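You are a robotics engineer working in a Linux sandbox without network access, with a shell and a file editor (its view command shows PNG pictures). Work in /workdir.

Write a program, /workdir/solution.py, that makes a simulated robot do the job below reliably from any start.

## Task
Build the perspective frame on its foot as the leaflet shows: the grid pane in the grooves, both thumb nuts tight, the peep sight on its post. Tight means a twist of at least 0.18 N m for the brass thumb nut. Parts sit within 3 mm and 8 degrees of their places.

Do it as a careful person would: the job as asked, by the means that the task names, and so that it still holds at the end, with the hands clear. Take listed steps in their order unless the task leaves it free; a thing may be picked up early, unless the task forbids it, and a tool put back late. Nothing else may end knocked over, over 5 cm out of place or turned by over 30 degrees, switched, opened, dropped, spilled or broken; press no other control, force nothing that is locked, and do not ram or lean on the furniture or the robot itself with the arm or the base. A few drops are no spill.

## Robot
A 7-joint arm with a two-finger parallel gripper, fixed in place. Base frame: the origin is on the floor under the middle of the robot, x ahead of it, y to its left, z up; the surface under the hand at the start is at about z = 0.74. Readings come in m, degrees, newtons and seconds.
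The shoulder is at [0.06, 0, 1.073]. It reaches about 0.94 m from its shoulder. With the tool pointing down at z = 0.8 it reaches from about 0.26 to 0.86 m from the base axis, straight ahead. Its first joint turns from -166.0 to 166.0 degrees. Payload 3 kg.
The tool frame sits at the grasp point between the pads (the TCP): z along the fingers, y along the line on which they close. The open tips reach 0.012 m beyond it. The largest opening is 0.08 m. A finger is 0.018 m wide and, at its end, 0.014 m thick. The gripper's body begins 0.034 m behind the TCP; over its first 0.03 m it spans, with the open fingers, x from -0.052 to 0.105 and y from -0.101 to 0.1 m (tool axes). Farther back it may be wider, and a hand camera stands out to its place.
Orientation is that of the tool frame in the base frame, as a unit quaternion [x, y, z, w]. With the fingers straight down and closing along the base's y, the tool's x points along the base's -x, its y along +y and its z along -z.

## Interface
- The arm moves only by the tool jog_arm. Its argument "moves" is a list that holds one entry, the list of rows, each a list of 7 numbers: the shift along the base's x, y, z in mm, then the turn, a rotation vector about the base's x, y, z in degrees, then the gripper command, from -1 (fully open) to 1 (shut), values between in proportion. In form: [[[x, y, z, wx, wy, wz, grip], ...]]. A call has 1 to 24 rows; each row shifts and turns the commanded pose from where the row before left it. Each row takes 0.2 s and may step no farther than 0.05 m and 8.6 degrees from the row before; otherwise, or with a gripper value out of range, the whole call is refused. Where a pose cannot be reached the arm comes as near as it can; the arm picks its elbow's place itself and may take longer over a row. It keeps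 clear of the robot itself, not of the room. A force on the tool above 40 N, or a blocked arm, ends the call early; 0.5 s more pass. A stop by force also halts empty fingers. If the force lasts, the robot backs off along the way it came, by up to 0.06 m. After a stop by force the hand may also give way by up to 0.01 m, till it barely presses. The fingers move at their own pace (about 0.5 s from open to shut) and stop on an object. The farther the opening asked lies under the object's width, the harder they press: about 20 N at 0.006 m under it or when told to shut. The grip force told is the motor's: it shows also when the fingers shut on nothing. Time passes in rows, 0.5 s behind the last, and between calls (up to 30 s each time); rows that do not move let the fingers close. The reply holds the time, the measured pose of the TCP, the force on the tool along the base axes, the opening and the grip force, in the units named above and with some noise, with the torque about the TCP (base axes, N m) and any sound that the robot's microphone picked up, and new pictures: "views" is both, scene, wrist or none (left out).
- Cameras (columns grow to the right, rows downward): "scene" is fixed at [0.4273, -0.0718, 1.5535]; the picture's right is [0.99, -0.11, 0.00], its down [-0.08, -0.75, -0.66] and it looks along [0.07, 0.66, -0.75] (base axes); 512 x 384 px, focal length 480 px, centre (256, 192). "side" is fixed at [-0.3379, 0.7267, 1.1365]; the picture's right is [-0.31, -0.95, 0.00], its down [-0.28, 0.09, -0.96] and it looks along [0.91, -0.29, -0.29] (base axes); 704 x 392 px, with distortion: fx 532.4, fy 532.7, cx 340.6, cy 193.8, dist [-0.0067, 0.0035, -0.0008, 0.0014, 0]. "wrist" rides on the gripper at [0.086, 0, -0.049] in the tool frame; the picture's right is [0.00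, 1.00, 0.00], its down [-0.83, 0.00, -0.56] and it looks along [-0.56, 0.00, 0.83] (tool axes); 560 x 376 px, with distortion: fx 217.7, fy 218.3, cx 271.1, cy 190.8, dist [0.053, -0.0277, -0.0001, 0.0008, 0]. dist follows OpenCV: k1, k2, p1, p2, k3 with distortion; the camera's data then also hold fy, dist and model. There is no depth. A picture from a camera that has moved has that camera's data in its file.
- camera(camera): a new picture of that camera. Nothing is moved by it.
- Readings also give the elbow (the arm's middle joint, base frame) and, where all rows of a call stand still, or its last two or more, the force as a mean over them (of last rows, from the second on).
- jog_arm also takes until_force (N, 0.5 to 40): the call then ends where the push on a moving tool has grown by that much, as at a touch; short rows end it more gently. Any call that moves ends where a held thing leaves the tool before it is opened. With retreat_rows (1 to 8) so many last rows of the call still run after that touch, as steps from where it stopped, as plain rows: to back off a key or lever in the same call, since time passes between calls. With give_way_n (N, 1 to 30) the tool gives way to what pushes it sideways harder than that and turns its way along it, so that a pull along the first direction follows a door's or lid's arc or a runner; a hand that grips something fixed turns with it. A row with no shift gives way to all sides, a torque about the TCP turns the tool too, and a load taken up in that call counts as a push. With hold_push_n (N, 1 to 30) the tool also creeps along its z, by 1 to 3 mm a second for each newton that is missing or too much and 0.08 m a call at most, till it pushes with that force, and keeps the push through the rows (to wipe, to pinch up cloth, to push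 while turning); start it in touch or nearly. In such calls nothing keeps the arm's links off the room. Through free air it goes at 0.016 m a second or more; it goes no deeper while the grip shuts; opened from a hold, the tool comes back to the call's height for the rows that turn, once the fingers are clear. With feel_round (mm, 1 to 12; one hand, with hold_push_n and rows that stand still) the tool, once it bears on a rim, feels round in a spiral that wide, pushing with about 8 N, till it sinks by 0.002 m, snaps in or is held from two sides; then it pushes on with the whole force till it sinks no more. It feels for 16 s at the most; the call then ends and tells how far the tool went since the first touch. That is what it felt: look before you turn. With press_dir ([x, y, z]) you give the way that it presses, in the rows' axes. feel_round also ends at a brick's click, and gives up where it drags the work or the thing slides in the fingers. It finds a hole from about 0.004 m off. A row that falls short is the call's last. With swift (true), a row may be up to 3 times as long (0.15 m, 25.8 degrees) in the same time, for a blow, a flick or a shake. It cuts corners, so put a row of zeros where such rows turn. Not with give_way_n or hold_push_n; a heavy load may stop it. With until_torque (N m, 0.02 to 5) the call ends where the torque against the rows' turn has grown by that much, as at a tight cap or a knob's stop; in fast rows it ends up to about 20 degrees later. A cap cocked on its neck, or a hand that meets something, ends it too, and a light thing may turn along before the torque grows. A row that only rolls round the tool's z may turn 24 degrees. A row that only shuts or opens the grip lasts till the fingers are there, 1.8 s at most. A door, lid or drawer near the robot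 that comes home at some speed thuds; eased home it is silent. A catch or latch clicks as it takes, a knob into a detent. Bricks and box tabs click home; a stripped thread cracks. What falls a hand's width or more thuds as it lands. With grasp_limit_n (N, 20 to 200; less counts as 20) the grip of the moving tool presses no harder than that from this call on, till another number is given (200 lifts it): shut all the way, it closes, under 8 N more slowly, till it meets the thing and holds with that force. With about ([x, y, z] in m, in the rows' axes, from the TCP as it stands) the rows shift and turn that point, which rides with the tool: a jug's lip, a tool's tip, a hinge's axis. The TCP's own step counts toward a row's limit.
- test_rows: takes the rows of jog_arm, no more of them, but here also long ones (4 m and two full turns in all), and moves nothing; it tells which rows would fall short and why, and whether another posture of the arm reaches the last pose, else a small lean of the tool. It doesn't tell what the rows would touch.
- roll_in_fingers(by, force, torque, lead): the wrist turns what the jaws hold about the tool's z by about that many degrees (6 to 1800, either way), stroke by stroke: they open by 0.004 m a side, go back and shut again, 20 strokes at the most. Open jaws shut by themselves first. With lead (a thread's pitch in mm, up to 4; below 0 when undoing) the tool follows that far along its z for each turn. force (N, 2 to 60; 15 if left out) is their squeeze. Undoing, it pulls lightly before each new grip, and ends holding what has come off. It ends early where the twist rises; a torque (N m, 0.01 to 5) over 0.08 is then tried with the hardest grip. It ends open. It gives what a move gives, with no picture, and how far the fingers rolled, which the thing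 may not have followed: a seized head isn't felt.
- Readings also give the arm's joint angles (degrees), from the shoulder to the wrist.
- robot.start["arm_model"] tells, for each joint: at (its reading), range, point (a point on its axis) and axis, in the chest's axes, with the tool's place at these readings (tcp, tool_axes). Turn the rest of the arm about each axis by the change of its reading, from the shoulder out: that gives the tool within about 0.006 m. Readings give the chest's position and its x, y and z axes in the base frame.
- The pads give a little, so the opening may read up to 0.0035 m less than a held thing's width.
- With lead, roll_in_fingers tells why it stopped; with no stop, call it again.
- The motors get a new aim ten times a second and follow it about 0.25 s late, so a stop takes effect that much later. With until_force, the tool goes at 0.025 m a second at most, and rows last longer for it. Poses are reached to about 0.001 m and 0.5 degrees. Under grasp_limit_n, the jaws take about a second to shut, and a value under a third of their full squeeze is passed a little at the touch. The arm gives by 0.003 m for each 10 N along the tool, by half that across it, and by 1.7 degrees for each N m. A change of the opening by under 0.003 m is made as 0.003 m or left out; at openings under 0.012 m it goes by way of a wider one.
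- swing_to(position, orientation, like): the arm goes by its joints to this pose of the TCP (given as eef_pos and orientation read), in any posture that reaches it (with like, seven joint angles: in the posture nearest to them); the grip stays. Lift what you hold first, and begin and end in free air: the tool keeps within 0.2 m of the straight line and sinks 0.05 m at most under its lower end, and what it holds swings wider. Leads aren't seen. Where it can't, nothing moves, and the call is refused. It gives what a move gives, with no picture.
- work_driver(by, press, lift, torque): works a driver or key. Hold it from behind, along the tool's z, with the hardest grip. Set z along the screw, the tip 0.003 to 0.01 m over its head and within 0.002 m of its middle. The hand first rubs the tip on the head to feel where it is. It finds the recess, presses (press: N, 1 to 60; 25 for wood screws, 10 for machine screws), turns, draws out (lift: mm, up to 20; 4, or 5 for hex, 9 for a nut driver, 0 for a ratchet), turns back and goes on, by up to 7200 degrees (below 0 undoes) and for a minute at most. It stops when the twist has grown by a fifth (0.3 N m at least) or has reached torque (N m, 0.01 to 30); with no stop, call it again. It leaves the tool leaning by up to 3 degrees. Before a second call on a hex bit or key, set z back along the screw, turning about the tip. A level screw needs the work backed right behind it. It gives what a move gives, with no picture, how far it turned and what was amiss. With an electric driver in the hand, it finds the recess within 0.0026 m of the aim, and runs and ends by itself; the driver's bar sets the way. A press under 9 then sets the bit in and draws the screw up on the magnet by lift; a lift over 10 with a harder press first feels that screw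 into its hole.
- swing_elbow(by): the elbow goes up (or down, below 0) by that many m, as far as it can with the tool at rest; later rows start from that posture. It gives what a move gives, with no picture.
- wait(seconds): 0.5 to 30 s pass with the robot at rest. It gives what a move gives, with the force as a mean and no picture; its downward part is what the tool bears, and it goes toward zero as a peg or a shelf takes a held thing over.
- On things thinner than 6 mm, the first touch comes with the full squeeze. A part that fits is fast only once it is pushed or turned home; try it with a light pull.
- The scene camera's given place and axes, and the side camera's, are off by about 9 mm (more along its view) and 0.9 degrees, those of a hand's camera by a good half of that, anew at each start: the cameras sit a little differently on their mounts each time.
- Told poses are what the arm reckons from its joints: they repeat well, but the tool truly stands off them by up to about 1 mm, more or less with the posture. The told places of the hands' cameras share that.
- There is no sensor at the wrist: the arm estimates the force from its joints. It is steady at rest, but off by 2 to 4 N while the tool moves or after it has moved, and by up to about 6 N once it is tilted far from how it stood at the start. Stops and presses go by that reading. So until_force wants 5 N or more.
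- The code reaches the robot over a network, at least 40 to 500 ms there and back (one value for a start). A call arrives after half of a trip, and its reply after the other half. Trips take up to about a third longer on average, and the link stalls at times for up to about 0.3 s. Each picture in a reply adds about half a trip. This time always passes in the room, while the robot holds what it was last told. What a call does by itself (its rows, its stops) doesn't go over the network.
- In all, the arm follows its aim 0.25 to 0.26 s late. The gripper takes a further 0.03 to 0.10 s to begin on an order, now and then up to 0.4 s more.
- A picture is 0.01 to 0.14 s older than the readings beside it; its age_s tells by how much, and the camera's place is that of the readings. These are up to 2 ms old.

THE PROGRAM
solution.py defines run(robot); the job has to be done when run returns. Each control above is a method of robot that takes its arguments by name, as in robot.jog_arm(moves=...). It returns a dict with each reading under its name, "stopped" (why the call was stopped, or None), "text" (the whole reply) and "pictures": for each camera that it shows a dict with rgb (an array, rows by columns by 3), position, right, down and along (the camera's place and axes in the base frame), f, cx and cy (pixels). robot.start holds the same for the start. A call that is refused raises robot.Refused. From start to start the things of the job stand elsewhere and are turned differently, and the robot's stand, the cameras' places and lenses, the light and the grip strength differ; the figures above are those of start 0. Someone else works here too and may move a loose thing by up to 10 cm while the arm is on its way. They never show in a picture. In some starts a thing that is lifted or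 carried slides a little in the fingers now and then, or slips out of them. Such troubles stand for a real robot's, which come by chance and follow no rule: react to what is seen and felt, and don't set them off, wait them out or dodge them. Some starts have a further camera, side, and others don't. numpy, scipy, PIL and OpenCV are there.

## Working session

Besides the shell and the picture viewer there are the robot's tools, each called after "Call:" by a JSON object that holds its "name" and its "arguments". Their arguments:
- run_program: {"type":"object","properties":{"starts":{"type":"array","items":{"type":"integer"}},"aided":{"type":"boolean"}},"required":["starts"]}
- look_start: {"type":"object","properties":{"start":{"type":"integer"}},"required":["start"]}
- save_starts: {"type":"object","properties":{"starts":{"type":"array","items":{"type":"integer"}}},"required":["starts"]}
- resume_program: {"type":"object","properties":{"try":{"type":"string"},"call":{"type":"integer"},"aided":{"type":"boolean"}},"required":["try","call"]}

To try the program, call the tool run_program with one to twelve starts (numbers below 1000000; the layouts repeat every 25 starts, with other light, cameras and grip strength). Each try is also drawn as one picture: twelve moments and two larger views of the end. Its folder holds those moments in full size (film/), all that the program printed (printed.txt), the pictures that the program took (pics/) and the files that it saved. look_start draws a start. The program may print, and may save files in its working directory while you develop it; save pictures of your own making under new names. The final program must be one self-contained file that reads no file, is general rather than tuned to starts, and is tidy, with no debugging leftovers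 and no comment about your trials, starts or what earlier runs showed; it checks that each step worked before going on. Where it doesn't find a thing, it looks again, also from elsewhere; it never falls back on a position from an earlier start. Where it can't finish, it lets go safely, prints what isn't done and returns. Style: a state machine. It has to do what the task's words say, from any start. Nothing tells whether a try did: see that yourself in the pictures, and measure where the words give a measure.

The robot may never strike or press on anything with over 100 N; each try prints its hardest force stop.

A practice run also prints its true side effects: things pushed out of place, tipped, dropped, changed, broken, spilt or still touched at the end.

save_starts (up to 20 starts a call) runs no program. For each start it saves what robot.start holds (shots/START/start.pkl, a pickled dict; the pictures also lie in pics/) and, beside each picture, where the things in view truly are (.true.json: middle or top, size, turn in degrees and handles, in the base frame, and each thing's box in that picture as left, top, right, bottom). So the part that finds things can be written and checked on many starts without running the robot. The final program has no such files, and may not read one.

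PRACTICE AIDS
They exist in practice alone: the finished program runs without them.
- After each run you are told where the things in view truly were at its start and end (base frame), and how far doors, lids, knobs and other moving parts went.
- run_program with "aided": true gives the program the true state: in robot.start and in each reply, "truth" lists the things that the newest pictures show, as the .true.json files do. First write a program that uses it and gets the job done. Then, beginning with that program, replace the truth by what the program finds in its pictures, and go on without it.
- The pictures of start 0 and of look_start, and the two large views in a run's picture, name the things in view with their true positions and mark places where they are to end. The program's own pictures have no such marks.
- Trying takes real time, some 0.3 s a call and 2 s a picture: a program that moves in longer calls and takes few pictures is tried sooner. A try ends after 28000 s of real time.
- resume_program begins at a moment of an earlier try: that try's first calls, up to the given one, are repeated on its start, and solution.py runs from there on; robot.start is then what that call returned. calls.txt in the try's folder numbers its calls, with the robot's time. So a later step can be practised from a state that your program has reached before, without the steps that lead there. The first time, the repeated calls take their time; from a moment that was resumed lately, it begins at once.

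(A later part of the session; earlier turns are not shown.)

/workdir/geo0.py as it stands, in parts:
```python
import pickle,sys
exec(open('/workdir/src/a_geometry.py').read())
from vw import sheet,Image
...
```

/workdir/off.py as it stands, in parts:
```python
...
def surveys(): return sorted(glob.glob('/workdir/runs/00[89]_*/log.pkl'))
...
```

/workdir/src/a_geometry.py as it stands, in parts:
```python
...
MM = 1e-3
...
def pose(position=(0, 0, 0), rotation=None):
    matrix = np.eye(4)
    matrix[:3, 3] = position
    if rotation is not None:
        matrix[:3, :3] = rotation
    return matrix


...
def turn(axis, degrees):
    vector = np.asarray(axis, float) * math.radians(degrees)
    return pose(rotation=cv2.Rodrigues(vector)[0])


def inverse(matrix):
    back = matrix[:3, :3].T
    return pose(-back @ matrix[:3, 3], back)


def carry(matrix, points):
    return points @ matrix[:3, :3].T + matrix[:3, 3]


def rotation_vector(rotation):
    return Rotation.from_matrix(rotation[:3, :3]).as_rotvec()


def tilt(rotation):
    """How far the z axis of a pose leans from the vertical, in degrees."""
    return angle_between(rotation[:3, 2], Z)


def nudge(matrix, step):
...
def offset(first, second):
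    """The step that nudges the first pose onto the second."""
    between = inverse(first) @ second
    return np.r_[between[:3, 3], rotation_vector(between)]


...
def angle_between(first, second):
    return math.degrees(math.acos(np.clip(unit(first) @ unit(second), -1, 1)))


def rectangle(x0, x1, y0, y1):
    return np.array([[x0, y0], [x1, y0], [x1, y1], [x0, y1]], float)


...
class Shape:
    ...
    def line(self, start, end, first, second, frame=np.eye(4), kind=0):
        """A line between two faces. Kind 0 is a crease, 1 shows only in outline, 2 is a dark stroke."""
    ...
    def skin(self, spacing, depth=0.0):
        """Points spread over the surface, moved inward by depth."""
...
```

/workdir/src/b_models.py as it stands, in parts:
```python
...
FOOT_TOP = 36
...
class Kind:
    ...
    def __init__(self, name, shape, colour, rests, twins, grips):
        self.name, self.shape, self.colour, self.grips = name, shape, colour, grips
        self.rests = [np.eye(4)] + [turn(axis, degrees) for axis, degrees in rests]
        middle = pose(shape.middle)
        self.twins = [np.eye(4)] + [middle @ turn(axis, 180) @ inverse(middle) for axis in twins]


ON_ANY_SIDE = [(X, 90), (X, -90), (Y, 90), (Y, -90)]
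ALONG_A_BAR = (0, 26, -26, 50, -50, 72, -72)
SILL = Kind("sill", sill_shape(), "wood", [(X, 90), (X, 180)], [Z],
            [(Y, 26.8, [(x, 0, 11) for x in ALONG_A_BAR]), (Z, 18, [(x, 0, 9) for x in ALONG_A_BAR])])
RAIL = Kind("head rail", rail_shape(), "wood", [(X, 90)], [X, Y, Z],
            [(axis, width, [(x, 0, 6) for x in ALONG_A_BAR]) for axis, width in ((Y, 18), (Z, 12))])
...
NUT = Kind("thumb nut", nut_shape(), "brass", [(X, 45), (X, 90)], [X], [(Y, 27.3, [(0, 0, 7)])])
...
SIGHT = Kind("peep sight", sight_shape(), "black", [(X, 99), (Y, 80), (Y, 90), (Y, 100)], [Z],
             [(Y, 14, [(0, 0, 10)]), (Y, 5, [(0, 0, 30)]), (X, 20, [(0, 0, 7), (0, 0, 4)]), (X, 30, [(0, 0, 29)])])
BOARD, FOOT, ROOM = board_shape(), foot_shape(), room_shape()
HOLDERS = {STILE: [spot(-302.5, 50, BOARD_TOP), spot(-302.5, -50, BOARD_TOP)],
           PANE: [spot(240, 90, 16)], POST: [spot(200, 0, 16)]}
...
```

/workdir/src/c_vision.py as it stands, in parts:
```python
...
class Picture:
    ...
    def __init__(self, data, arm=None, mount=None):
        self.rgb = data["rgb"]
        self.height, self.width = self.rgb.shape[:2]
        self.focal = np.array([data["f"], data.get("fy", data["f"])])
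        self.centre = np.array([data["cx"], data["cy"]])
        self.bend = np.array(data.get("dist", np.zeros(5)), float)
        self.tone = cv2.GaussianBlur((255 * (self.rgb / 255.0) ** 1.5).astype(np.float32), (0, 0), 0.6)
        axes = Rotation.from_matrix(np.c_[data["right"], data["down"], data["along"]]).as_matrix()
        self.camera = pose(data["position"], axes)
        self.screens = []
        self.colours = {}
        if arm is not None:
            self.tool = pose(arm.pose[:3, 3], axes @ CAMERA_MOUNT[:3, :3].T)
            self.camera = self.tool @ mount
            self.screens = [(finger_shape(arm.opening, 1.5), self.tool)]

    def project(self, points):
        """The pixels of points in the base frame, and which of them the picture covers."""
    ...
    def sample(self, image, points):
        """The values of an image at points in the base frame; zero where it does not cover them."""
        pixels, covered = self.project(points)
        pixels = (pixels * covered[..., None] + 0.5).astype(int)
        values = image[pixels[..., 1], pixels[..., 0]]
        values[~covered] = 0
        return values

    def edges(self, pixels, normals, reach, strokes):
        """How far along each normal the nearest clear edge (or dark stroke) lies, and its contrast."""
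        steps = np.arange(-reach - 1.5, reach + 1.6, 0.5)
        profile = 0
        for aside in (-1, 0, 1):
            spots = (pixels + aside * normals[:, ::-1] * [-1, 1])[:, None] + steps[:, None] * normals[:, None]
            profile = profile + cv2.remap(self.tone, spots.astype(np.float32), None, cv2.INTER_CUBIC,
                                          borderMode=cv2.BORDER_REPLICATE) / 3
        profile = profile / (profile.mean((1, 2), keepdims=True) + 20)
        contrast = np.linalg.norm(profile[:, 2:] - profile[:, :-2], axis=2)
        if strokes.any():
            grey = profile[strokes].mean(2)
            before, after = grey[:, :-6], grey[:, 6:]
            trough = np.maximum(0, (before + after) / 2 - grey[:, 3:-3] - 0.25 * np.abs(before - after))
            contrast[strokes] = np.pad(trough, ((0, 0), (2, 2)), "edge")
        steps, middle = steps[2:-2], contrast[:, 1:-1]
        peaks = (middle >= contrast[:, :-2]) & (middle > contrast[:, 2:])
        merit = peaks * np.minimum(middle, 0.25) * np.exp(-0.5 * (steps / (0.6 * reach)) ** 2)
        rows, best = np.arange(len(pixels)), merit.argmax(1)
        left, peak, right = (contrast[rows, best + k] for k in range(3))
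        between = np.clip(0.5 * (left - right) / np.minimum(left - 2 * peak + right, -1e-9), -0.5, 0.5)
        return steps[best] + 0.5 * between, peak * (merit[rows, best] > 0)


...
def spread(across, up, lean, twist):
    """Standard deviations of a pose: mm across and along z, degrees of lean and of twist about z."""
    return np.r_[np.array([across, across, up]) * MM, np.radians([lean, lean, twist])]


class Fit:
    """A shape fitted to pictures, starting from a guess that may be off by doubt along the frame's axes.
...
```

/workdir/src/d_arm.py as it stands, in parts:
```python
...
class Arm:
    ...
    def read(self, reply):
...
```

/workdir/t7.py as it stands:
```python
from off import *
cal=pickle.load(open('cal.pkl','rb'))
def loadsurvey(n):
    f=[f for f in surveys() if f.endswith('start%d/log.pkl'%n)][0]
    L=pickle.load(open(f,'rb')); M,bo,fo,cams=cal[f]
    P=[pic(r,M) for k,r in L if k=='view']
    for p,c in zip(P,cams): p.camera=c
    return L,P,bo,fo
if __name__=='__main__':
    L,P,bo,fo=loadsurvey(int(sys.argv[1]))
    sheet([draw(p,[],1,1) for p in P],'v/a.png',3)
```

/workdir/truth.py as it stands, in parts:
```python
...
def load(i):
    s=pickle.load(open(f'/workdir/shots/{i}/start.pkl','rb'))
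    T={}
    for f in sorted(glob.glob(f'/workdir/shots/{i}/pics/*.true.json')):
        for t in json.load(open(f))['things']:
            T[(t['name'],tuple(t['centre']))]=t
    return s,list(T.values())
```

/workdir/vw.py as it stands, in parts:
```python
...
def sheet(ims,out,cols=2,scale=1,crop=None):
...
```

View /workdir/v/a.png

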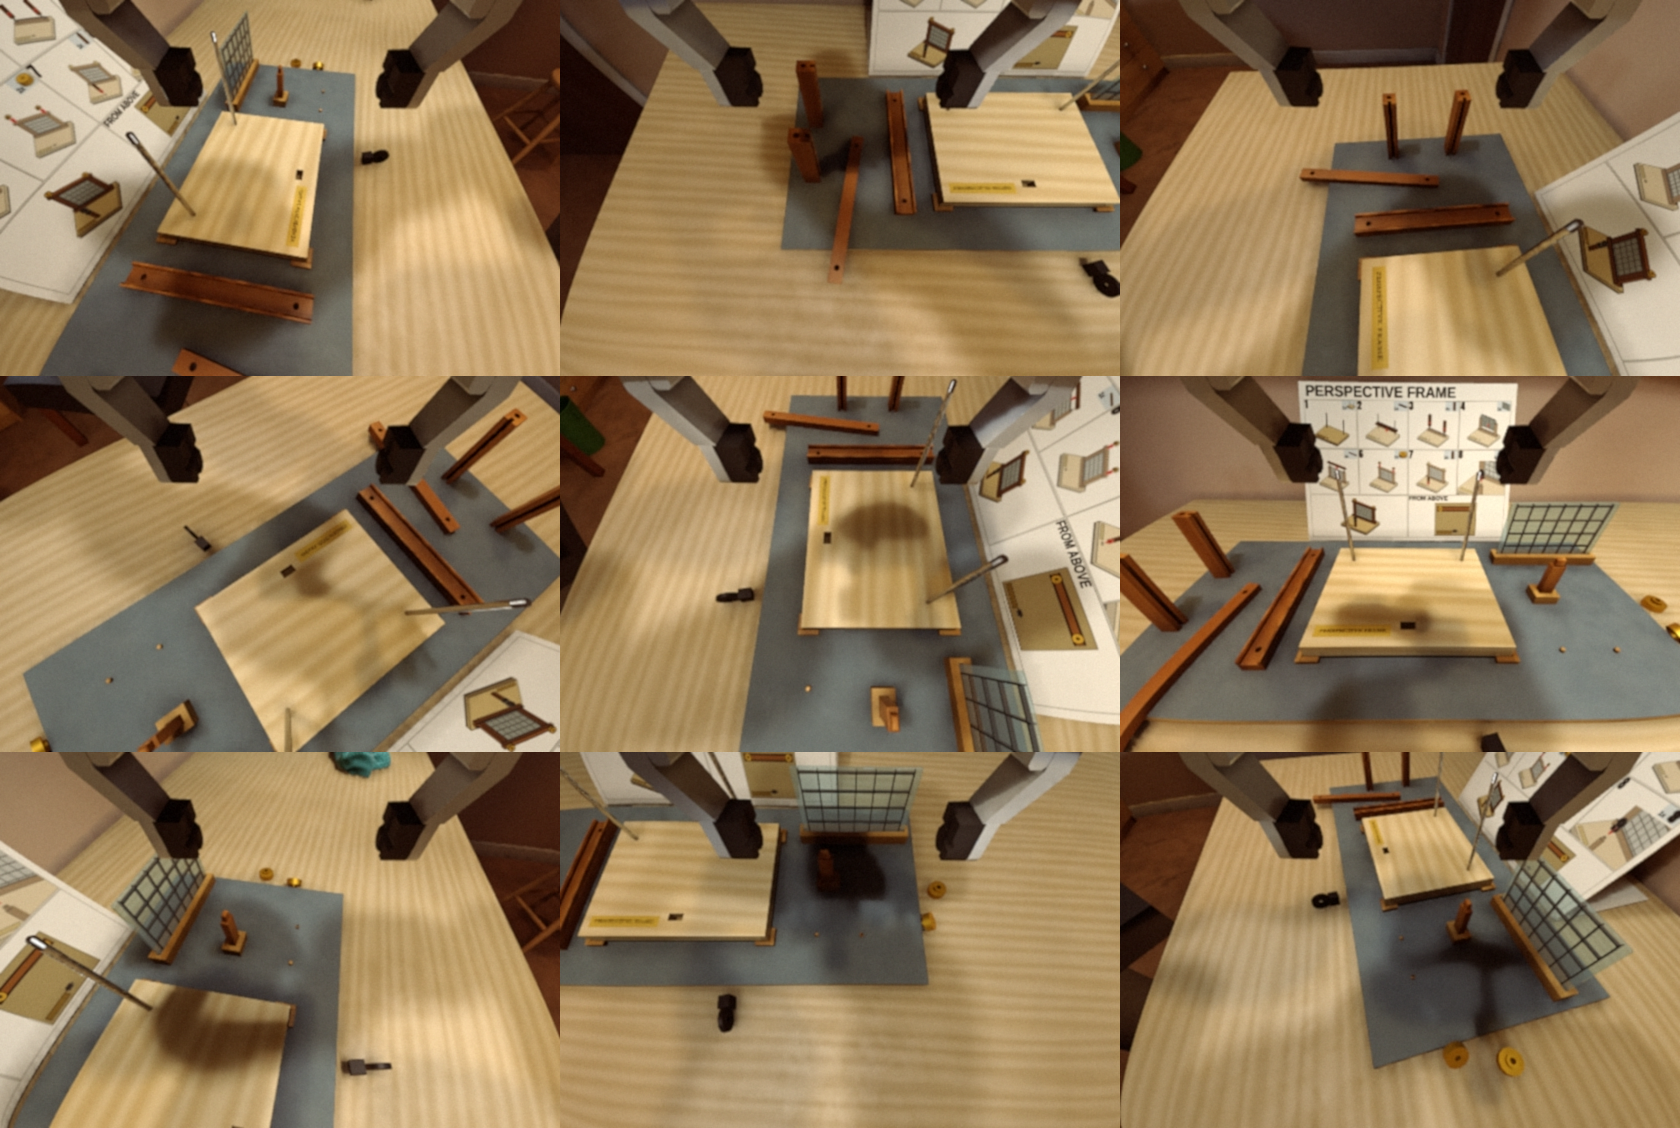

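```bash
cd /workdir && cat > t8.py <<'E'
from t7 import *
NAMES={'lipped sill':SILL,'head rail':RAIL,'grooved stile':STILE,'grid pane':PANE,'sight post':POST,'peep sight':SIGHT,'brass thumb nut':NUT}
def truth_of(L):
    T={}
    for r in [L[0][1]]+[r for k,r in L if k=='view']:
        for t in r.get('truth',[]):
            if t['name'] in NAMES:
                key=[k for k in T if k[0]==t['name'] and np.linalg.norm(np.array(k[1])-t['centre'])<0.01]
                if not key: T[(t['name'],tuple(t['centre']))]=t
    return list(T.values())
if __name__=='__main__':
  out={}
  for f in surveys():
    n=int(f[-11:-8]); L,P,bo,fo=loadsurvey(n); scr=[(BOARD,bo),(FOOT,fo)]; res=[]
    for t in truth_of(L):
        k=NAMES[t['name']]; best=None
        if t['tilt']<2: G=[turn(Z,t['yaw'])]+([turn(Z,t['yaw']+180)] if k is STILE else [])
        elif k is NUT: G=[turn(Z,a)@turn(X,t['tilt'])@turn(Z,b) for a in range(0,360,20) for b in (0,13)]
        else: G=[turn(Z,a)@turn(ax,s*t['tilt']) for a in (t['yaw'],t['yaw']+90,t['yaw']-90,t['yaw']+180) for ax in (X,Y) for s in (1,-1)]
        for R in G:
            g=pose(t['centre'])@R@pose(-k.shape.middle)
            F=Fit(P,k.shape,g,spread(1.5,1.5,4,4),scr)
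            if best is None or F.support>best.support: best=F
        res.append((k.name,best.place,best.support,t))
    out[n]=res
    print(n,' '.join('%s %.2f %.1f'%(r[0][-5:],r[2],1000*np.linalg.norm(carry(r[1],NAMES[r[3]['name']].shape.middle)-r[3]['centre'])) for r in res))
  pickle.dump(out,open('oracle.pkl','wb'))
E
time python t8.py
```

```text
100 sill 0.76 0.7  rail 0.93 0.6 stile 0.83 0.4 stile 0.77 1.2  pane 0.66 1.4 post 0.68 0.6 sight 0.75 0.4 b nut 0.70 1.0 b nut 0.73 1.1
101 sill 0.85 0.6  rail 0.91 1.4 stile 0.88 1.1 stile 0.86 1.8  pane 0.81 1.0 post 0.79 0.6 sight 0.80 0.3 b nut 0.74 0.6 b nut 0.76 0.5
102 sill 0.74 1.0  rail 0.85 0.6 stile 0.81 0.3 stile 0.78 1.1  pane 0.68 1.4 post 0.66 0.8 sight 0.75 0.8 b nut 0.71 0.6 b nut 0.64 0.7
103 sill 0.81 0.9  rail 0.95 1.1 stile 0.88 0.8 stile 0.84 0.8  pane 0.77 1.3 post 0.77 0.6 sight 0.79 0.7 b nut 0.74 0.6 b nut 0.78 1.2
104 sill 0.82 0.6  rail 0.92 0.7 stile 0.84 0.8 stile 0.83 1.8  pane 0.77 1.2 post 0.74 0.7 sight 0.76 0.9 b nut 0.76 0.6 b nut 0.66 0.5
105 sill 0.82 1.3  rail 0.70 0.9 stile 0.86 0.7 stile 0.84 1.4  pane 0.80 1.2 post 0.75 0.8 sight 0.83 0.6 b nut 0.72 0.5 b nut 0.70 0.4
106 sill 0.84 0.5  rail 0.95 0.8 stile 0.89 1.0 stile 0.88 1.2  pane 0.79 1.7 post 0.76 0.6 sight 0.83 0.3 b nut 0.75 1.2 b nut 0.76 0.7
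107 sill 0.83 1.1  rail 0.93 0.6 stile 0.89 0.6 stile 0.88 0.8  pane 0.79 1.9 post 0.79 0.6 sight 0.84 0.6 b nut 0.76 0.7 b nut 0.59 1.3
108 sill 0.84 1.0  rail 0.70 0.9 stile 0.86 0.7 stile 0.84 0.9  pane 0.80 1.2 post 0.73 0.3 sight 0.83 0.6 b nut 0.71 0.6 b nut 0.72 0.4
109 sill 0.66 1.5  rail 0.92 1.4 stile 0.84 0.5 stile 0.81 1.0  pane 0.76 2.0 post 0.70 1.7 sight 0.75 2.0 b nut 0.67 1.6 b nut 0.62 2.1
110 sill 0.80 1.0  rail 0.94 1.3 stile 0.86 1.7 stile 0.81 1.5  pane 0.78 1.5 post 0.74 0.6 sight 0.80 0.9 b nut 0.82 1.2 b nut 0.74 1.1
111 sill 0.83 0.8  rail 0.88 0.7 stile 0.89 0.4 stile 0.88 1.2  pane 0.79 1.0 post 0.78 0.8 sight 0.59 1.0 b nut 0.77 0.5 b nut 0.71 0.5
112 sill 0.84 1.0  rail 0.87 1.4 stile 0.89 1.9 stile 0.89 2.2  pane 0.85 2.1 post 0.78 1.3 sight 0.82 0.8 b nut 0.75 0.9 b nut 0.84 1.5
113 sill 0.80 0.9  rail 0.92 1.3 stile 0.84 0.4 stile 0.81 0.9  pane 0.77 1.8 post 0.73 1.0 sight 0.81 1.1 b nut 0.75 1.3 b nut 0.76 1.5
114 sill 0.85 0.4  rail 0.90 0.8 stile 0.89 1.2 stile 0.89 1.2  pane 0.84 1.6 post 0.79 0.8 sight 0.82 0.6 b nut 0.81 1.2 b nut 0.72 0.4
115 sill 0.83 0.2  rail 0.80 0.9 stile 0.85 0.7 stile 0.79 1.3  pane 0.78 1.0 post 0.74 0.8 sight 0.81 0.4 b nut 0.72 0.5 b nut 0.57 0.6
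116 sill 0.78 0.9  rail 0.93 0.3 stile 0.85 0.6 stile 0.80 1.6  pane 0.74 0.7 post 0.73 1.3 sight 0.81 0.7 b nut 0.73 0.4 b nut 0.76 1.0
118 sill 0.81 0.1  rail 0.95 0.5 stile 0.86 0.9 stile 0.84 1.4  pane 0.79 1.7 post 0.77 0.6 sight 0.54 0.2 b nut 0.74 0.2 b nut 0.73 0.7
119 sill 0.85 1.0  rail 0.95 1.5 stile 0.89 2.2 stile 0.86 1.7  pane 0.81 0.9 post 0.78 0.5 sight 0.85 0.7 b nut 0.68 1.0 b nut 0.74 1.4
120 sill 0.83 0.7  rail 0.95 0.7 stile 0.88 1.2 stile 0.86 1.2  pane 0.81 1.3 post 0.76 0.3 sight 0.83 0.7 b nut 0.74 0.8 b nut 0.72 0.5
121 sill 0.76 1.4  rail 0.88 0.4 stile 0.83 0.5 stile 0.78 1.5  pane 0.70 1.2 post 0.72 0.7 sight 0.84 0.8 b nut 0.56 0.7 b nut 0.70 0.6
122 sill 0.73 0.8  rail 0.91 0.7 stile 0.82 0.6 stile 0.77 1.1  pane 0.69 1.2 post 0.70 0.6 sight 0.77 0.3 b nut 0.80 0.7 b nut 0.72 0.6
123 sill 0.83 0.6  rail 0.95 0.9 stile 0.88 1.2 stile 0.87 1.4  pane 0.81 1.7 post 0.73 0.8 sight 0.83 0.9 b nut 0.43 0.4 b nut 0.69 1.2
124 sill 0.74 1.6  rail 0.95 2.0 stile 0.89 2.6 stile 0.86 2.5  pane 0.79 2.5 post 0.79 2.0 sight 0.81 1.5 b nut 0.75 2.7 b nut 0.80 1.8
real	0m40.611s
user	0m40.540s
sys	0m0.231s
```

```bash
cd /workdir && cat > t9.py <<'E'
from t8 import *
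import matplotlib; matplotlib.use('Agg'); import matplotlib.pyplot as plt
KINDS={k.name:k for k in NAMES.values()}
oracle=pickle.load(open('oracle.pkl','rb'))
def paint(p,things,val=1):
    m=np.zeros(p.rgb.shape[:2],np.uint8)
    for s,T in things:
        for c in s.corners:
            w=carry(T,c); d=(w-p.camera[:3,3])@p.camera[:3,2]
            if d.min()<0.01: continue
            px=p.project(w)[0]
            cv2.fillConvexPoly(m,cv2.convexHull((px*16).astype(np.int32)),val,shift=4)
    return m
def logc(p):
    c=np.log(cv2.GaussianBlur(p.rgb.astype(np.float32),(0,0),0.8)+6)
    return np.stack([c[...,0]-c[...,1],c[...,1]-c[...,2],c[...,1]],-1)
if __name__=='__main__':
  D={k:[] for k in ('wood','brass','black','board','foot','table')}
  rng=np.random.default_rng(0)
  for n in oracle:
    L,P,bo,fo=loadsurvey(n)
    gx,gy=np.meshgrid(np.linspace(-.1,.1,12),np.linspace(-.05,.08,8)); ftop=carry(fo,np.c_[gx.ravel(),gy.ravel(),gx.ravel()*0+.036])
    S=np.vstack([p.sample(logc(p),ftop)[p.project(ftop)[1]] for p in P]); S=S[S[:,2]>np.median(S[:,2])]; ref=np.median(S,0); print(n,ref)
    for p in P:
        c=logc(p)-ref; fing=cv2.dilate(paint(p,p.screens),np.ones((15,15)))>0; fing[-100:]=True
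        allp=cv2.dilate(paint(p,[(KINDS[r[0]].shape,r[1]) for r in oracle[n]]),np.ones((7,7)))>0
        def add(k,v,num=150):
            if len(v): D[k].append(v[rng.integers(0,len(v),min(num,len(v)))])
        for col in ('wood','brass','black'):
            m=cv2.erode(paint(p,[(KINDS[r[0]].shape,r[1]) for r in oracle[n] if KINDS[r[0]].colour==col]),np.ones((4,4)))>0
            add(col,c[m&~fing&~(paint(p,[(FOOT,fo)])>0)])
        for k,(x0,x1,y0,y1,z) in dict(board=(-330,330,-145,-115,12),foot=(-110,110,-55,45,36),table=(-400,400,-280,-175,0)).items():
            w=carry(bo,np.c_[rng.uniform(x0,x1,300),rng.uniform(y0,y1,300),np.full(300,z)]*MM)
            ok=p.sample(~(fing|allp),w); add(k,p.sample(c,w)[ok])
  D={k:np.vstack(v) for k,v in D.items()}; pickle.dump(D,open('colours.pkl','wb'))
  fig,ax=plt.subplots(1,3,figsize=(18,6))
  for k,col in zip(D,('r','orange','k','b','y','g')):
    v=D[k][rng.integers(0,len(D[k]),4000)]
    for a,(i,j) in zip(ax,((0,1),(0,2),(1,2))): a.plot(v[:,i],v[:,j],'.',ms=1.5,color=col,label=k); a.set_xlabel('RG GB G'.split()[i]); a.set_ylabel('RG GB G'.split()[j]); a.grid(True)
  ax[0].legend(); plt.tight_layout(); plt.savefig('v/a.png',dpi=90)
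E
time python t9.py | tr '\n' ' '
```

```text
Traceback (most recent call last):
  File "/workdir/t9.py", line 2, in <module>
    import matplotlib; matplotlib.use('Agg'); import matplotlib.pyplot as plt
    ^^^^^^^^^^^^^^^^^
ModuleNotFoundError: No module named 'matplotlib'

real	0m0.561s
user	0m0.481s
sys	0m0.049s
```

View /workdir/v/a.png

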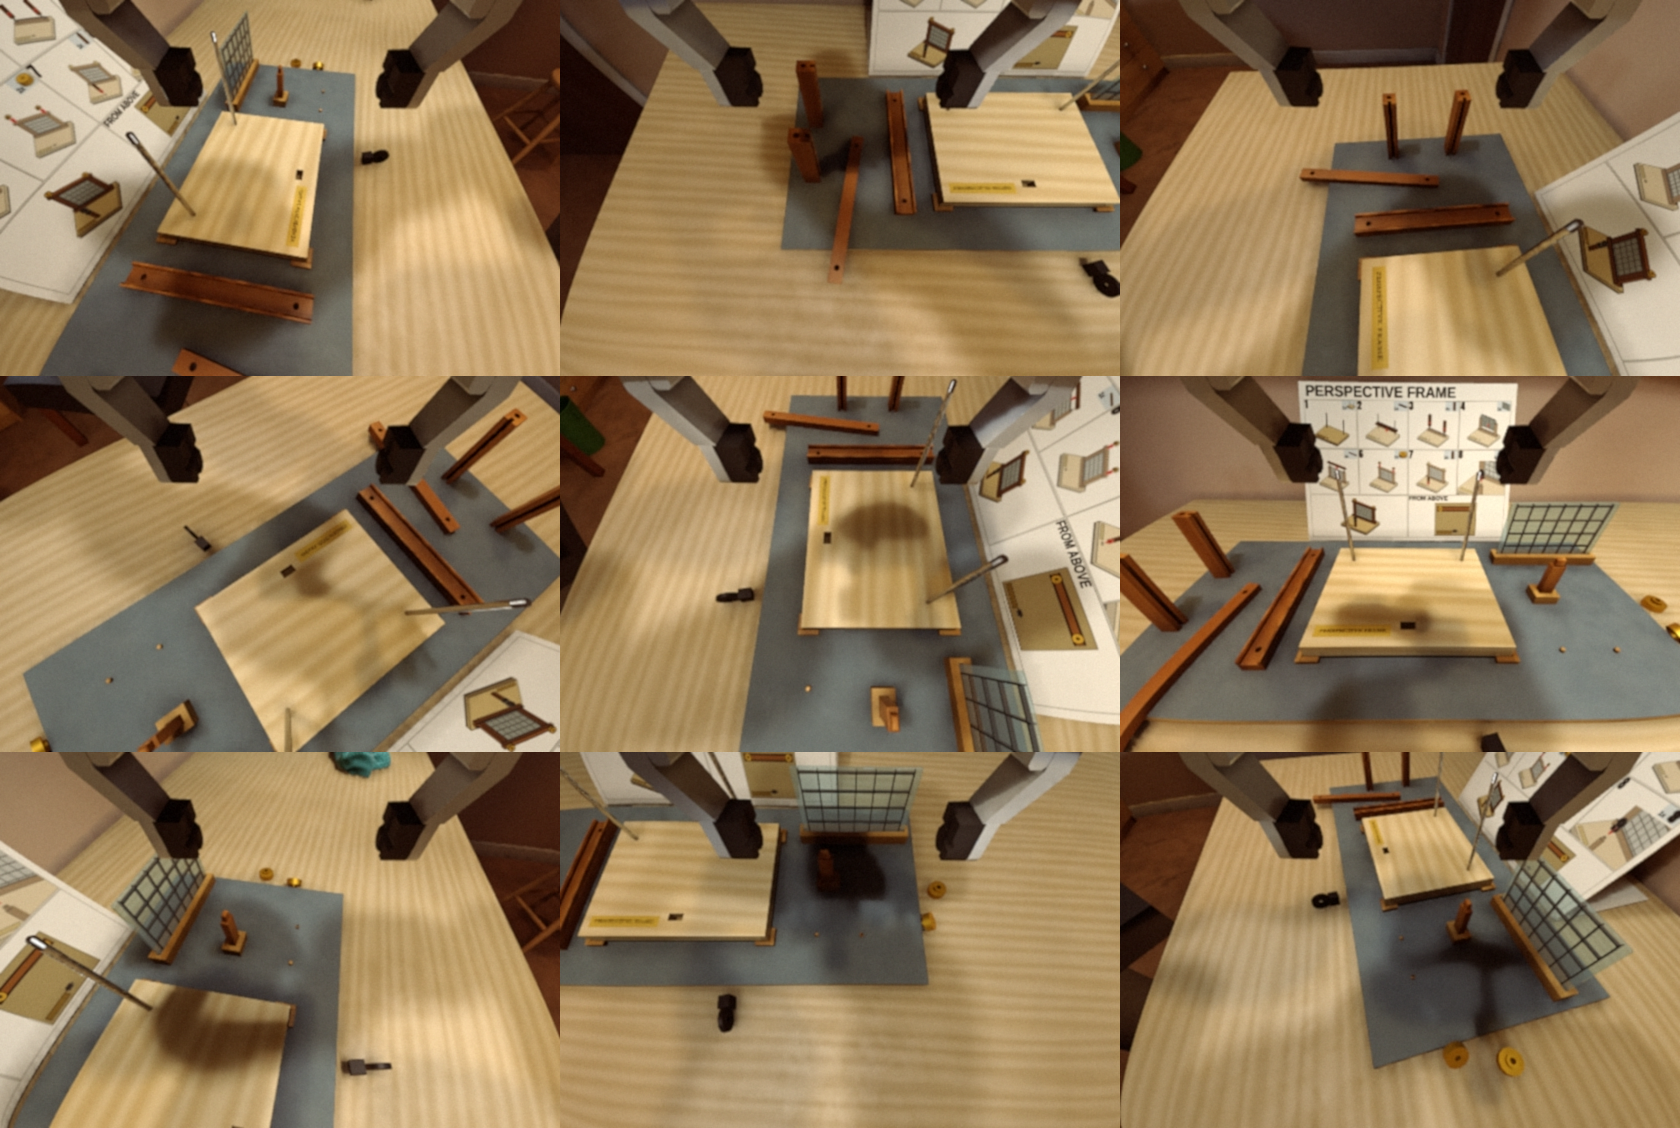

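```bash
cd /workdir && python - <<'E'
s=open('t9.py').read()
s=s.replace("import matplotlib; matplotlib.use('Agg'); import matplotlib.pyplot as plt\n","")
s=s[:s.index("  fig,ax=plt")]+'''  ims=[]; rg=[(-.6,1.2),(-.8,1.6),(-3.6,.6)]
  for i,j in ((0,1),(0,2),(1,2)):
    im=np.full((450,450,3),255,np.uint8); f=lambda v,k:(v-rg[k][0])/(rg[k][1]-rg[k][0])*449
    for g in np.arange(-3.5,2,.5):
        cv2.line(im,(int(f(g,i)),0),(int(f(g,i)),449),(200,200,200) if g else (90,90,90)); cv2.line(im,(0,int(449-f(g,j))),(449,int(449-f(g,j))),(200,200,200) if g else (90,90,90))
    for r in range(10):
      for k,col in zip(D,((220,0,0),(255,150,0),(0,0,0),(0,0,255),(200,0,200),(0,160,0))):
        v=D[k][rng.integers(0,len(D[k]),600)]; im[np.clip(449-f(v[:,j],j),0,449).astype(int),np.clip(f(v[:,i],i),0,449).astype(int)]=col
    ims.append(im)
  sheet(ims,'v/a.png',3)
'''
open('t9.py','w').write(s)
E
time python t9.py | tr '\n' ' '
```

```text
100 [0.15 0.33 5.32] 101 [0.16 0.3  5.25] 102 [0.18 0.31 5.23] 103 [0.11 0.24 5.42] 104 [0.19 0.36 5.23] 105 [0.2  0.35 5.26] 106 [0.14 0.29 5.35] 107 [0.23 0.35 5.31] 108 [0.2  0.36 5.1 ] 109 [0.23 0.38 5.2 ] 110 [0.18 0.36 5.18] 111 [0.18 0.29 5.25] 112 [0.13 0.37 5.43] 113 [0.2  0.35 5.25] 114 [0.16 0.3  5.31] 115 [0.14 0.29 5.38] 116 [0.18 0.39 5.12] 118 [0.13 0.27 5.25] 119 [0.17 0.31 5.36] 120 [0.2  0.33 5.32] 121 [0.17 0.36 5.24] 122 [0.17 0.3  5.21] 123 [0.12 0.32 5.44] 124 [0.19 0.33 5.21] 
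real	0m3.127s
user	0m3.110s
sys	0m0.167s
```

View /workdir/v/a.png

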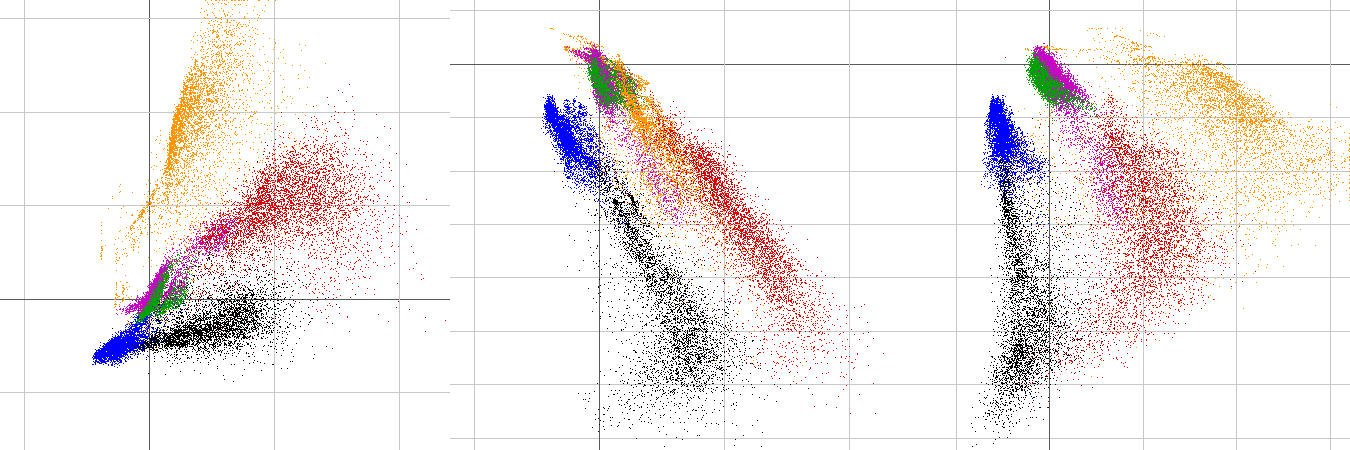

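```bash
cd /workdir && cat >> src/a_geometry.py <<'E'
E
python - <<'E'
s=open('/workdir/src/a_geometry.py').read()
s=s.replace('''def carry(matrix, points):
    return points @ matrix[:3, :3].T + matrix[:3, 3]
''','''def carry(matrix, points):
    """Points moved by a pose, or by each of a stack of poses."""
    if matrix.ndim > 2:
        return points @ np.swapaxes(matrix[..., :3, :3], -1, -2) + matrix[..., None, :3, 3]
    return points @ matrix[:3, :3].T + matrix[:3, 3]


def stack(positions, rotation_vectors):
    poses = np.tile(np.eye(4), (len(positions), 1, 1))
    poses[:, :3, :3] = Rotation.from_rotvec(rotation_vectors).as_matrix()
    poses[:, :3, 3] = positions
    return poses
''')
s=s.replace('''def rectangle(x0''','''def ramp(value, low, high):
    return np.clip((value - low) / (high - low), 0, 1)


def rectangle(x0''')
s=s.rstrip('\n')+'''


class Relief:
    """The height of things over the table, on a millimetre grid in the board's axes."""

    SIZE = np.array([1200, 900])

    def __init__(self, board, things):
        self.back = inverse(board)
        self.heights = np.zeros(self.SIZE, np.float32)
        self.layers = {0: self.heights}
        for shape, place in things:
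            for solid, corners in zip(shape.solids, shape.corners):
                self.add(*solid, corners, self.back @ place)

    def cells(self, points):
        return np.clip(np.rint(points[..., :2] / MM + self.SIZE / 2).astype(int), 0, self.SIZE - 1)

    def add(self, normals, reach, corners, place):
        cells = self.cells(carry(place, corners))
        low, high = cells.min(0), cells.max(0) + 1
        normals = normals @ place[:3, :3].T
        xs, ys = ((np.arange(low[k], high[k]) - self.SIZE[k] / 2) * MM for k in (0, 1))
        top, bottom = np.full((len(xs), len(ys)), np.inf), -np.inf
        for (x, y, z), limit in zip(normals, reach + normals @ place[:3, 3]):
            level = (limit - x * xs[:, None] - y * ys) / math.copysign(max(abs(z), 1e-6), z)
            top, bottom = (np.minimum(top, level), bottom) if math.copysign(1, z) > 0 else (top, np.maximum(bottom, level))
        patch = self.heights[low[0]:high[0], low[1]:high[1]]
        patch[:] = np.where(top > bottom, np.maximum(patch, top), patch)

    def gaps(self, points, berth=0):
        """How high points lie over whatever stands within berth (mm) of them."""
        if berth not in self.layers:
            form = cv2.MORPH_ELLIPSE if berth < 12 else cv2.MORPH_RECT
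            self.layers[berth] = cv2.dilate(self.heights, cv2.getStructuringElement(form, (2 * berth + 1,) * 2))
        points = carry(self.back, points)
        cells = self.cells(points)
        return points[..., 2] - self.layers[berth][cells[..., 0], cells[..., 1]]

    def settle(self, places, points):
        """The poses raised or lowered until the points (in their axes) just touch what is under them."""
        places = places.copy()
        places[..., 2, 3] -= self.gaps(carry(places, points)).min(-1)
        return places
'''
open('/workdir/src/a_geometry.py','w').write(s)

s=open('/workdir/src/b_models.py').read()
s=s.replace('''        self.twins = [np.eye(4)] + [middle @ turn(axis, 180) @ inverse(middle) for axis in twins]
''','''        self.twins = [np.eye(4)] + [middle @ turn(axis, 180) @ inverse(middle) for axis in twins]
        self.skin = shape.skin(4 * MM)
        core = shape.skin(2 * MM, 1.6 * MM)
        self.core = core[np.random.default_rng(0).permutation(len(core))[:60]]
''')
open('/workdir/src/b_models.py','w').write(s)

s=open('/workdir/src/c_vision.py').read()
s=s.replace('''        self.colours = {}
''','''        self.masks = {}
''')
s=s.replace('''    def edges(self, pixels''','''    def shades(self):
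        """For each pixel: how red, how yellow and how bright it is, as logarithms."""
        red, green, blue = np.log(cv2.GaussianBlur(self.rgb.astype(np.float32), (0, 0), 0.8) + 6).transpose(2, 0, 1)
        return np.dstack([red - green, green - blue, green])

    def mask(self, colour, pale):
        """For each pixel: how well it has this colour, and whether it shows the room rather than a finger."""
        if not self.masks:
            red, yellow, bright = (self.shades() - pale).transpose(2, 0, 1)
            brass = ramp(yellow - red, 0.25, 0.45)
            free = np.ones(red.shape, np.float32)
            for shape, place in self.screens:
                for corners in shape.corners:
                    cv2.fillConvexPoly(free, cv2.convexHull(self.project(carry(place, corners))[0].astype(np.int32)), 0)
            masks = {"brass": brass, "wood": ramp(red, 0.18, 0.36) * ramp(yellow, 0, 0.2) * (1 - brass),
                     "black": ramp(bright, -1.0, -1.7) * ramp(yellow, 0.3, 0.1)}
            self.masks = {name: np.dstack([mask * free, free]).astype(np.float32) for name, mask in masks.items()}
        return self.masks[colour]

    def edges(self, pixels''')
s+='''

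def pale_wood(pictures, foot):
    """The shade of the foot's top where it is lit. Other colours are judged against it."""
    xs, ys = np.meshgrid(np.linspace(-100, 100, 12), np.linspace(-50, 80, 8))
    points = carry(foot, np.c_[xs.ravel(), ys.ravel(), np.full(xs.size, FOOT_TOP)] * MM)
    shades = np.vstack([picture.sample(picture.shades(), points)[picture.project(points)[1]] for picture in pictures])
    return np.median(shades[shades[:, 2] >= np.median(shades[:, 2])], 0)


class Search:
    """Looks for a part by its colour in pictures from several sides, then lets its edges decide."""

    def __init__(self, pictures, kind, pale, things, board):
        self.pictures, self.kind, self.pale, self.things, self.board = pictures, kind, pale, things, board
        self.relief = Relief(board, things)
        self.random = np.random.default_rng(len(pictures))

    def votes(self, points):
        """How well the pictures agree that the part's colour is at these points."""
        found = sum(picture.sample(picture.mask(self.kind.colour, self.pale), points) for picture in self.pictures)
        return found[..., 0] / np.maximum(found[..., 1], 1.5)

    def seeds(self):
        axes = np.arange(-480, 481, 6), np.arange(-330, 271, 6), np.arange(4, 65, 6)
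        points = carry(self.board, np.stack(np.meshgrid(*axes), -1).reshape(-1, 3) * MM)
        gaps = self.relief.gaps(points, 2)
        points = points[(gaps > 2 * MM) & (gaps < 25 * MM)]
        return points[self.votes(points) > 0.55]

    def guesses(self, seeds, count=4000, kept=60):
        """Poses drawn at random round the seeds, bred towards the colour."""
        kind, draw = self.kind, self.random
        rests = np.array(kind.rests)[draw.integers(len(kind.rests), size=count)]
        places = stack(np.zeros((count, 3)), draw.uniform(0, 2 * np.pi, (count, 1)) * Z) @ rests
        anchors = carry(places, kind.core)[np.arange(count), draw.integers(len(kind.core), size=count)]
        places[:, :3, 3] = seeds[draw.integers(len(seeds), size=count)] - anchors
        places = self.relief.settle(places, kind.core) + 0
        merits = self.votes(carry(places, kind.core)).mean(1)
        places, middle = places[np.argsort(-merits)[:kept]], pose(kind.shape.middle)
        half = kind.shape.hull.max(0) - kind.shape.middle
        levers = np.linalg.norm(half * (1 - np.eye(3)), axis=1)
        for size in np.geomspace(6 * MM, 1 * MM, 10):
            steps = draw.normal(0, size, (kept, 12, 6)) * (draw.random((kept, 12, 6)) < 0.5)
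            steps[:, 0] = 0
            steps = steps.reshape(-1, 6)
            young = places[:, None] @ (middle @ stack(steps[:, :3], steps[:, 3:] / levers) @ inverse(middle)).reshape(kept, -1, 4, 4)
            young = self.relief.settle(young, kind.skin)
            merits = self.votes(carry(young, kind.core)).mean(2)
            places = young[np.arange(kept), merits.argmax(1)]
        return places[np.argsort(-merits.max(1))]

    def judge(self, guess):
        fit = Fit(self.pictures, self.kind.shape, guess, spread(3, 3, 12, 12), self.things, (5, 4, 3, 2, 1.5, 1.5))
        colour = self.votes(carry(fit.place, self.kind.core)).mean()
        gap = self.relief.gaps(carry(fit.place, self.kind.core)).min()
        fit.merit = fit.support * ramp(colour, 0.2, 0.7) * ramp(gap, -4 * MM, -1 * MM) * ramp(gap, 12 * MM, 6 * MM)
        return fit

    def best(self):
        """The best fit, or None if nothing has the colour."""
        seeds = self.seeds()
        if not len(seeds):
            return None
        best = max(map(self.judge, self.guesses(seeds)[:24]), key=lambda fit: fit.merit)
        middle = pose(self.kind.shape.middle)
        flips = [np.eye(4)] + [turn(axis, degrees) for axis in (X, Y, Z) for degrees in (90, 180, 270)]
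        others = [self.judge(best.place @ middle @ flip @ inverse(middle)) for flip in flips]
        return max([best] + others, key=lambda fit: fit.merit)
'''
open('/workdir/src/c_vision.py','w').write(s)
E
sed -i 's/self.relief.settle(places, kind.core) + 0/self.relief.settle(places, kind.core)/' src/c_vision.py
cat > t10.py <<'E'
from t9 import *
def perr(k,A,B):
    if k is NUT: 
        a=angle_between(A[:3,2],B[:3,2]); return 1000*np.linalg.norm(carry(A,k.shape.middle)-carry(B,k.shape.middle)),min(a,180-a)
    return min(((1000*np.linalg.norm(carry(A@t,k.shape.middle)-carry(B,k.shape.middle)),np.degrees(np.linalg.norm(offset(A@t,B)[3:]))) for t in k.twins),key=sum)
if __name__=='__main__':
  for n in (list(map(int,sys.argv[1:])) or oracle):
    L,P,bo,fo=loadsurvey(n); pale=pale_wood(P,fo)
    things=[(BOARD,bo),(FOOT,fo),(ROOM,bo)]+[(KINDS[r[0]].shape,r[1]) for r in oracle[n] if KINDS[r[0]] in HOLDERS]
    line=''; t0=time.time()
    for k in (SILL,RAIL,NUT,NUT,SIGHT,NUT,RAIL,SIGHT):
        F=Search(P,k,pale,things,bo).best()
        if F is None: line+=' %s none|'%k.name[-4:]; continue
        e=min((perr(k,F.place,r[1]) for r in oracle[n] if r[0]==k.name),key=sum)
        line+=' %s %.2f %.1f %.0f|'%(k.name[-4:],F.merit,*e); things.append((k.shape,F.place))
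    print(n,line,'%.0fs'%(time.time()-t0),flush=True)
E
python t10.py 100 101 102 121
```

```text
100  sill 0.57 4.8 48| rail 0.93 0.0 0|  nut 0.74 0.3 4|  nut 0.72 0.1 1| ight 0.56 0.0 0|  nut 0.34 13.8 2| rail 0.38 77.4 36| ight 0.16 462.5 72| 22s
101  sill 0.86 0.1 0| rail 0.61 229.0 29|  nut 0.74 0.0 0|  nut 0.76 0.1 0| ight 0.81 0.0 0|  nut 0.41 13.0 6| rail 0.95 0.0 0| ight 0.22 12.6 17| 19s
102  sill 0.51 6.3 43| rail 0.85 0.0 0|  nut 0.72 0.1 0|  nut 0.67 0.0 0| ight 0.19 565.0 116|  nut 0.35 12.9 10| rail 0.35 19.2 42| ight 0.15 597.1 135| 21s
121  sill 0.63 0.8 11| rail 0.88 0.0 0|  nut 0.60 1.6 14|  nut 0.70 0.1 2| ight 0.69 0.0 0|  nut 0.18 404.6 77| rail 0.50 121.4 41| ight 0.15 394.3 159| 20s
```

```bash
cd /workdir && python - <<'E'
s=open('/workdir/src/c_vision.py').read()
old=s[s.index('    def mask(self, colour, pale):'):s.index('    def edges(self, pixels')]
new='''    def mask(self, colour, pale):
        """For each pixel, from 0 to 1, how well it has this colour."""
        red, yellow, bright = (self.shades() - pale).transpose(2, 0, 1)
        if colour == "black":
            return ramp(bright, -1.0, -1.7) * ramp(yellow, 0.3, 0.1)
        brass = ramp(yellow - red, 0.25, 0.45)
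        return brass if colour == "brass" else ramp(red, 0.18, 0.36) * ramp(yellow, 0, 0.2) * (1 - brass)

    def unexplained(self, things):
        """1 for the pixels that show none of these things, not counting the slabs that parts lie on."""
        free = np.ones((self.height, self.width), np.uint8)
        for shape, place in self.screens + things:
            for corners in shape.corners[shape in (BOARD, FOOT):] if shape is not ROOM else ():
                pixels, covered = self.project(carry(place, corners))
                if covered.any():
                    cv2.fillConvexPoly(free, cv2.convexHull(pixels.clip(-2000, 2000).round().astype(np.int32)), 0)
        return cv2.erode(free, np.ones((3, 3), np.uint8))

'''
s=s.replace(old,new).replace("        self.masks = {}\n","")
old=s[s.index('class Search:'):]
new='''class Search:
    """Looks for a part by its colour in pictures from several sides, then lets its edges decide."""

    def __init__(self, pictures, kind, pale, things, board):
        self.pictures, self.kind, self.things, self.board = pictures, kind, things, board
        self.relief = Relief(board, things)
        self.random = np.random.default_rng(len(pictures))
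        self.masks = []
        for picture in pictures:
            free = picture.unexplained(things)
            self.masks.append(np.dstack([picture.mask(kind.colour, pale) * free, free]))

    def votes(self, points):
        """How well the pictures agree that the part's colour is at these points."""
        found = sum(picture.sample(mask, points) for picture, mask in zip(self.pictures, self.masks))
        return found[..., 0] / (found[..., 1] + 0.5)

    def patches(self):
        """Clusters of points that have the colour, the most convincing first."""
        axes = np.arange(-480, 481, 6), np.arange(-330, 271, 6), np.arange(4, 65, 6)
        grid = carry(self.board, np.stack(np.meshgrid(*axes), -1) * MM)
        gaps, votes = self.relief.gaps(grid, 2), np.zeros(grid.shape[:3])
        open_air = (gaps > 2 * MM) & (gaps < 25 * MM)
        votes[open_air] = self.votes(grid[open_air])
        count, labels = cv2.connectedComponents((votes.max(2) > 0.5).astype(np.uint8))
        members = [(labels == label)[..., None] & (votes > 0.5) for label in range(1, count)]
        return [grid[member] for member in sorted(members, key=lambda member: -np.sum(votes[member] ** 6))]

    def guesses(self, seeds, count=2000, kept=30):
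        """Resting poses drawn at random round the seeds and bred towards the colour."""
        kind, draw = self.kind, self.random
        rests = np.array(kind.rests)[draw.integers(len(kind.rests), size=count)]
        places = stack(np.zeros((count, 3)), draw.uniform(0, 2 * np.pi, (count, 1)) * Z) @ rests
        anchors = carry(places, kind.core)[np.arange(count), draw.integers(len(kind.core), size=count)]
        places[:, :3, 3] = seeds[draw.integers(len(seeds), size=count)] - anchors
        places = self.relief.settle(places, kind.core)
        merits = self.votes(carry(places, kind.core)).mean(1)
        places, middle = places[np.argsort(-merits)[:kept]], pose(kind.shape.middle)
        levers = np.linalg.norm((kind.shape.hull.max(0) - kind.shape.middle) * (1 - np.eye(3)), axis=1)
        for size in np.geomspace(6 * MM, 1 * MM, 12):
            steps = draw.normal(0, size, (kept, 12, 6)) * (draw.random((kept, 12, 6)) < 0.4)
            steps[:, 0] = 0
            steps = steps.reshape(-1, 6)
            changes = middle @ stack(steps[:, :3], steps[:, 3:] / levers) @ inverse(middle)
            young = self.relief.settle(places[:, None] @ changes.reshape(kept, -1, 4, 4), kind.skin)
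            merits = self.votes(carry(young, kind.core)).mean(2) - 10 * (young @ middle)[..., 2, 3]
            places = young[np.arange(kept), merits.argmax(1)]
        return places[np.argsort(-merits.max(1))]

    def judge(self, guess):
        fit = Fit(self.pictures, self.kind.shape, guess, spread(3, 3, 12, 12), self.things, (5, 4, 3, 2, 1.5, 1.5))
        core = carry(fit.place, self.kind.core)
        gap = self.relief.gaps(core).min()
        resting = ramp(gap, -4 * MM, -1 * MM) * ramp(gap, 12 * MM, 6 * MM)
        fit.merit = fit.support * ramp(self.votes(core).mean(), 0.2, 0.55) * resting
        return fit

    def polish(self, fit):
        """The best of this fit and those from its turned-over twins."""
        middle = pose(self.kind.shape.middle)
        flips = [turn(axis, degrees) for axis in (X, Y, Z) for degrees in (0, 25, -25, 50, -50, 90, 180, 270)]
        others = [self.judge(fit.place @ middle @ flip @ inverse(middle)) for flip in flips]
        return max([fit] + others, key=lambda other: other.merit)

    def best(self):
        """The best fit, or None if nothing has the colour."""
        fits = []
        for seeds in self.patches()[:4]:
            fits.append(self.polish(max(map(self.judge, self.guesses(seeds)[:12]), key=lambda fit: fit.merit)))
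            if fits[-1].merit > 0.6:
                break
        return self.polish(max(fits, key=lambda fit: fit.merit)) if fits else None
'''
s=s.replace(old,new)
open('/workdir/src/c_vision.py','w').write(s)
E
(python t10.py 100 101 102 103 104 105 106 107 108 109 110 111 > /tmp/a.txt & OMP_NUM_THREADS=1 python t10.py 112 113 114 115 116 118 119 120 121 122 123 124 > /tmp/b.txt; wait); cat /tmp/a.txt /tmp/b.txt
```

```text
Still running in the background as job /tmp/bash_jobs.1000/c8f9536593ac (pid 2777).
```

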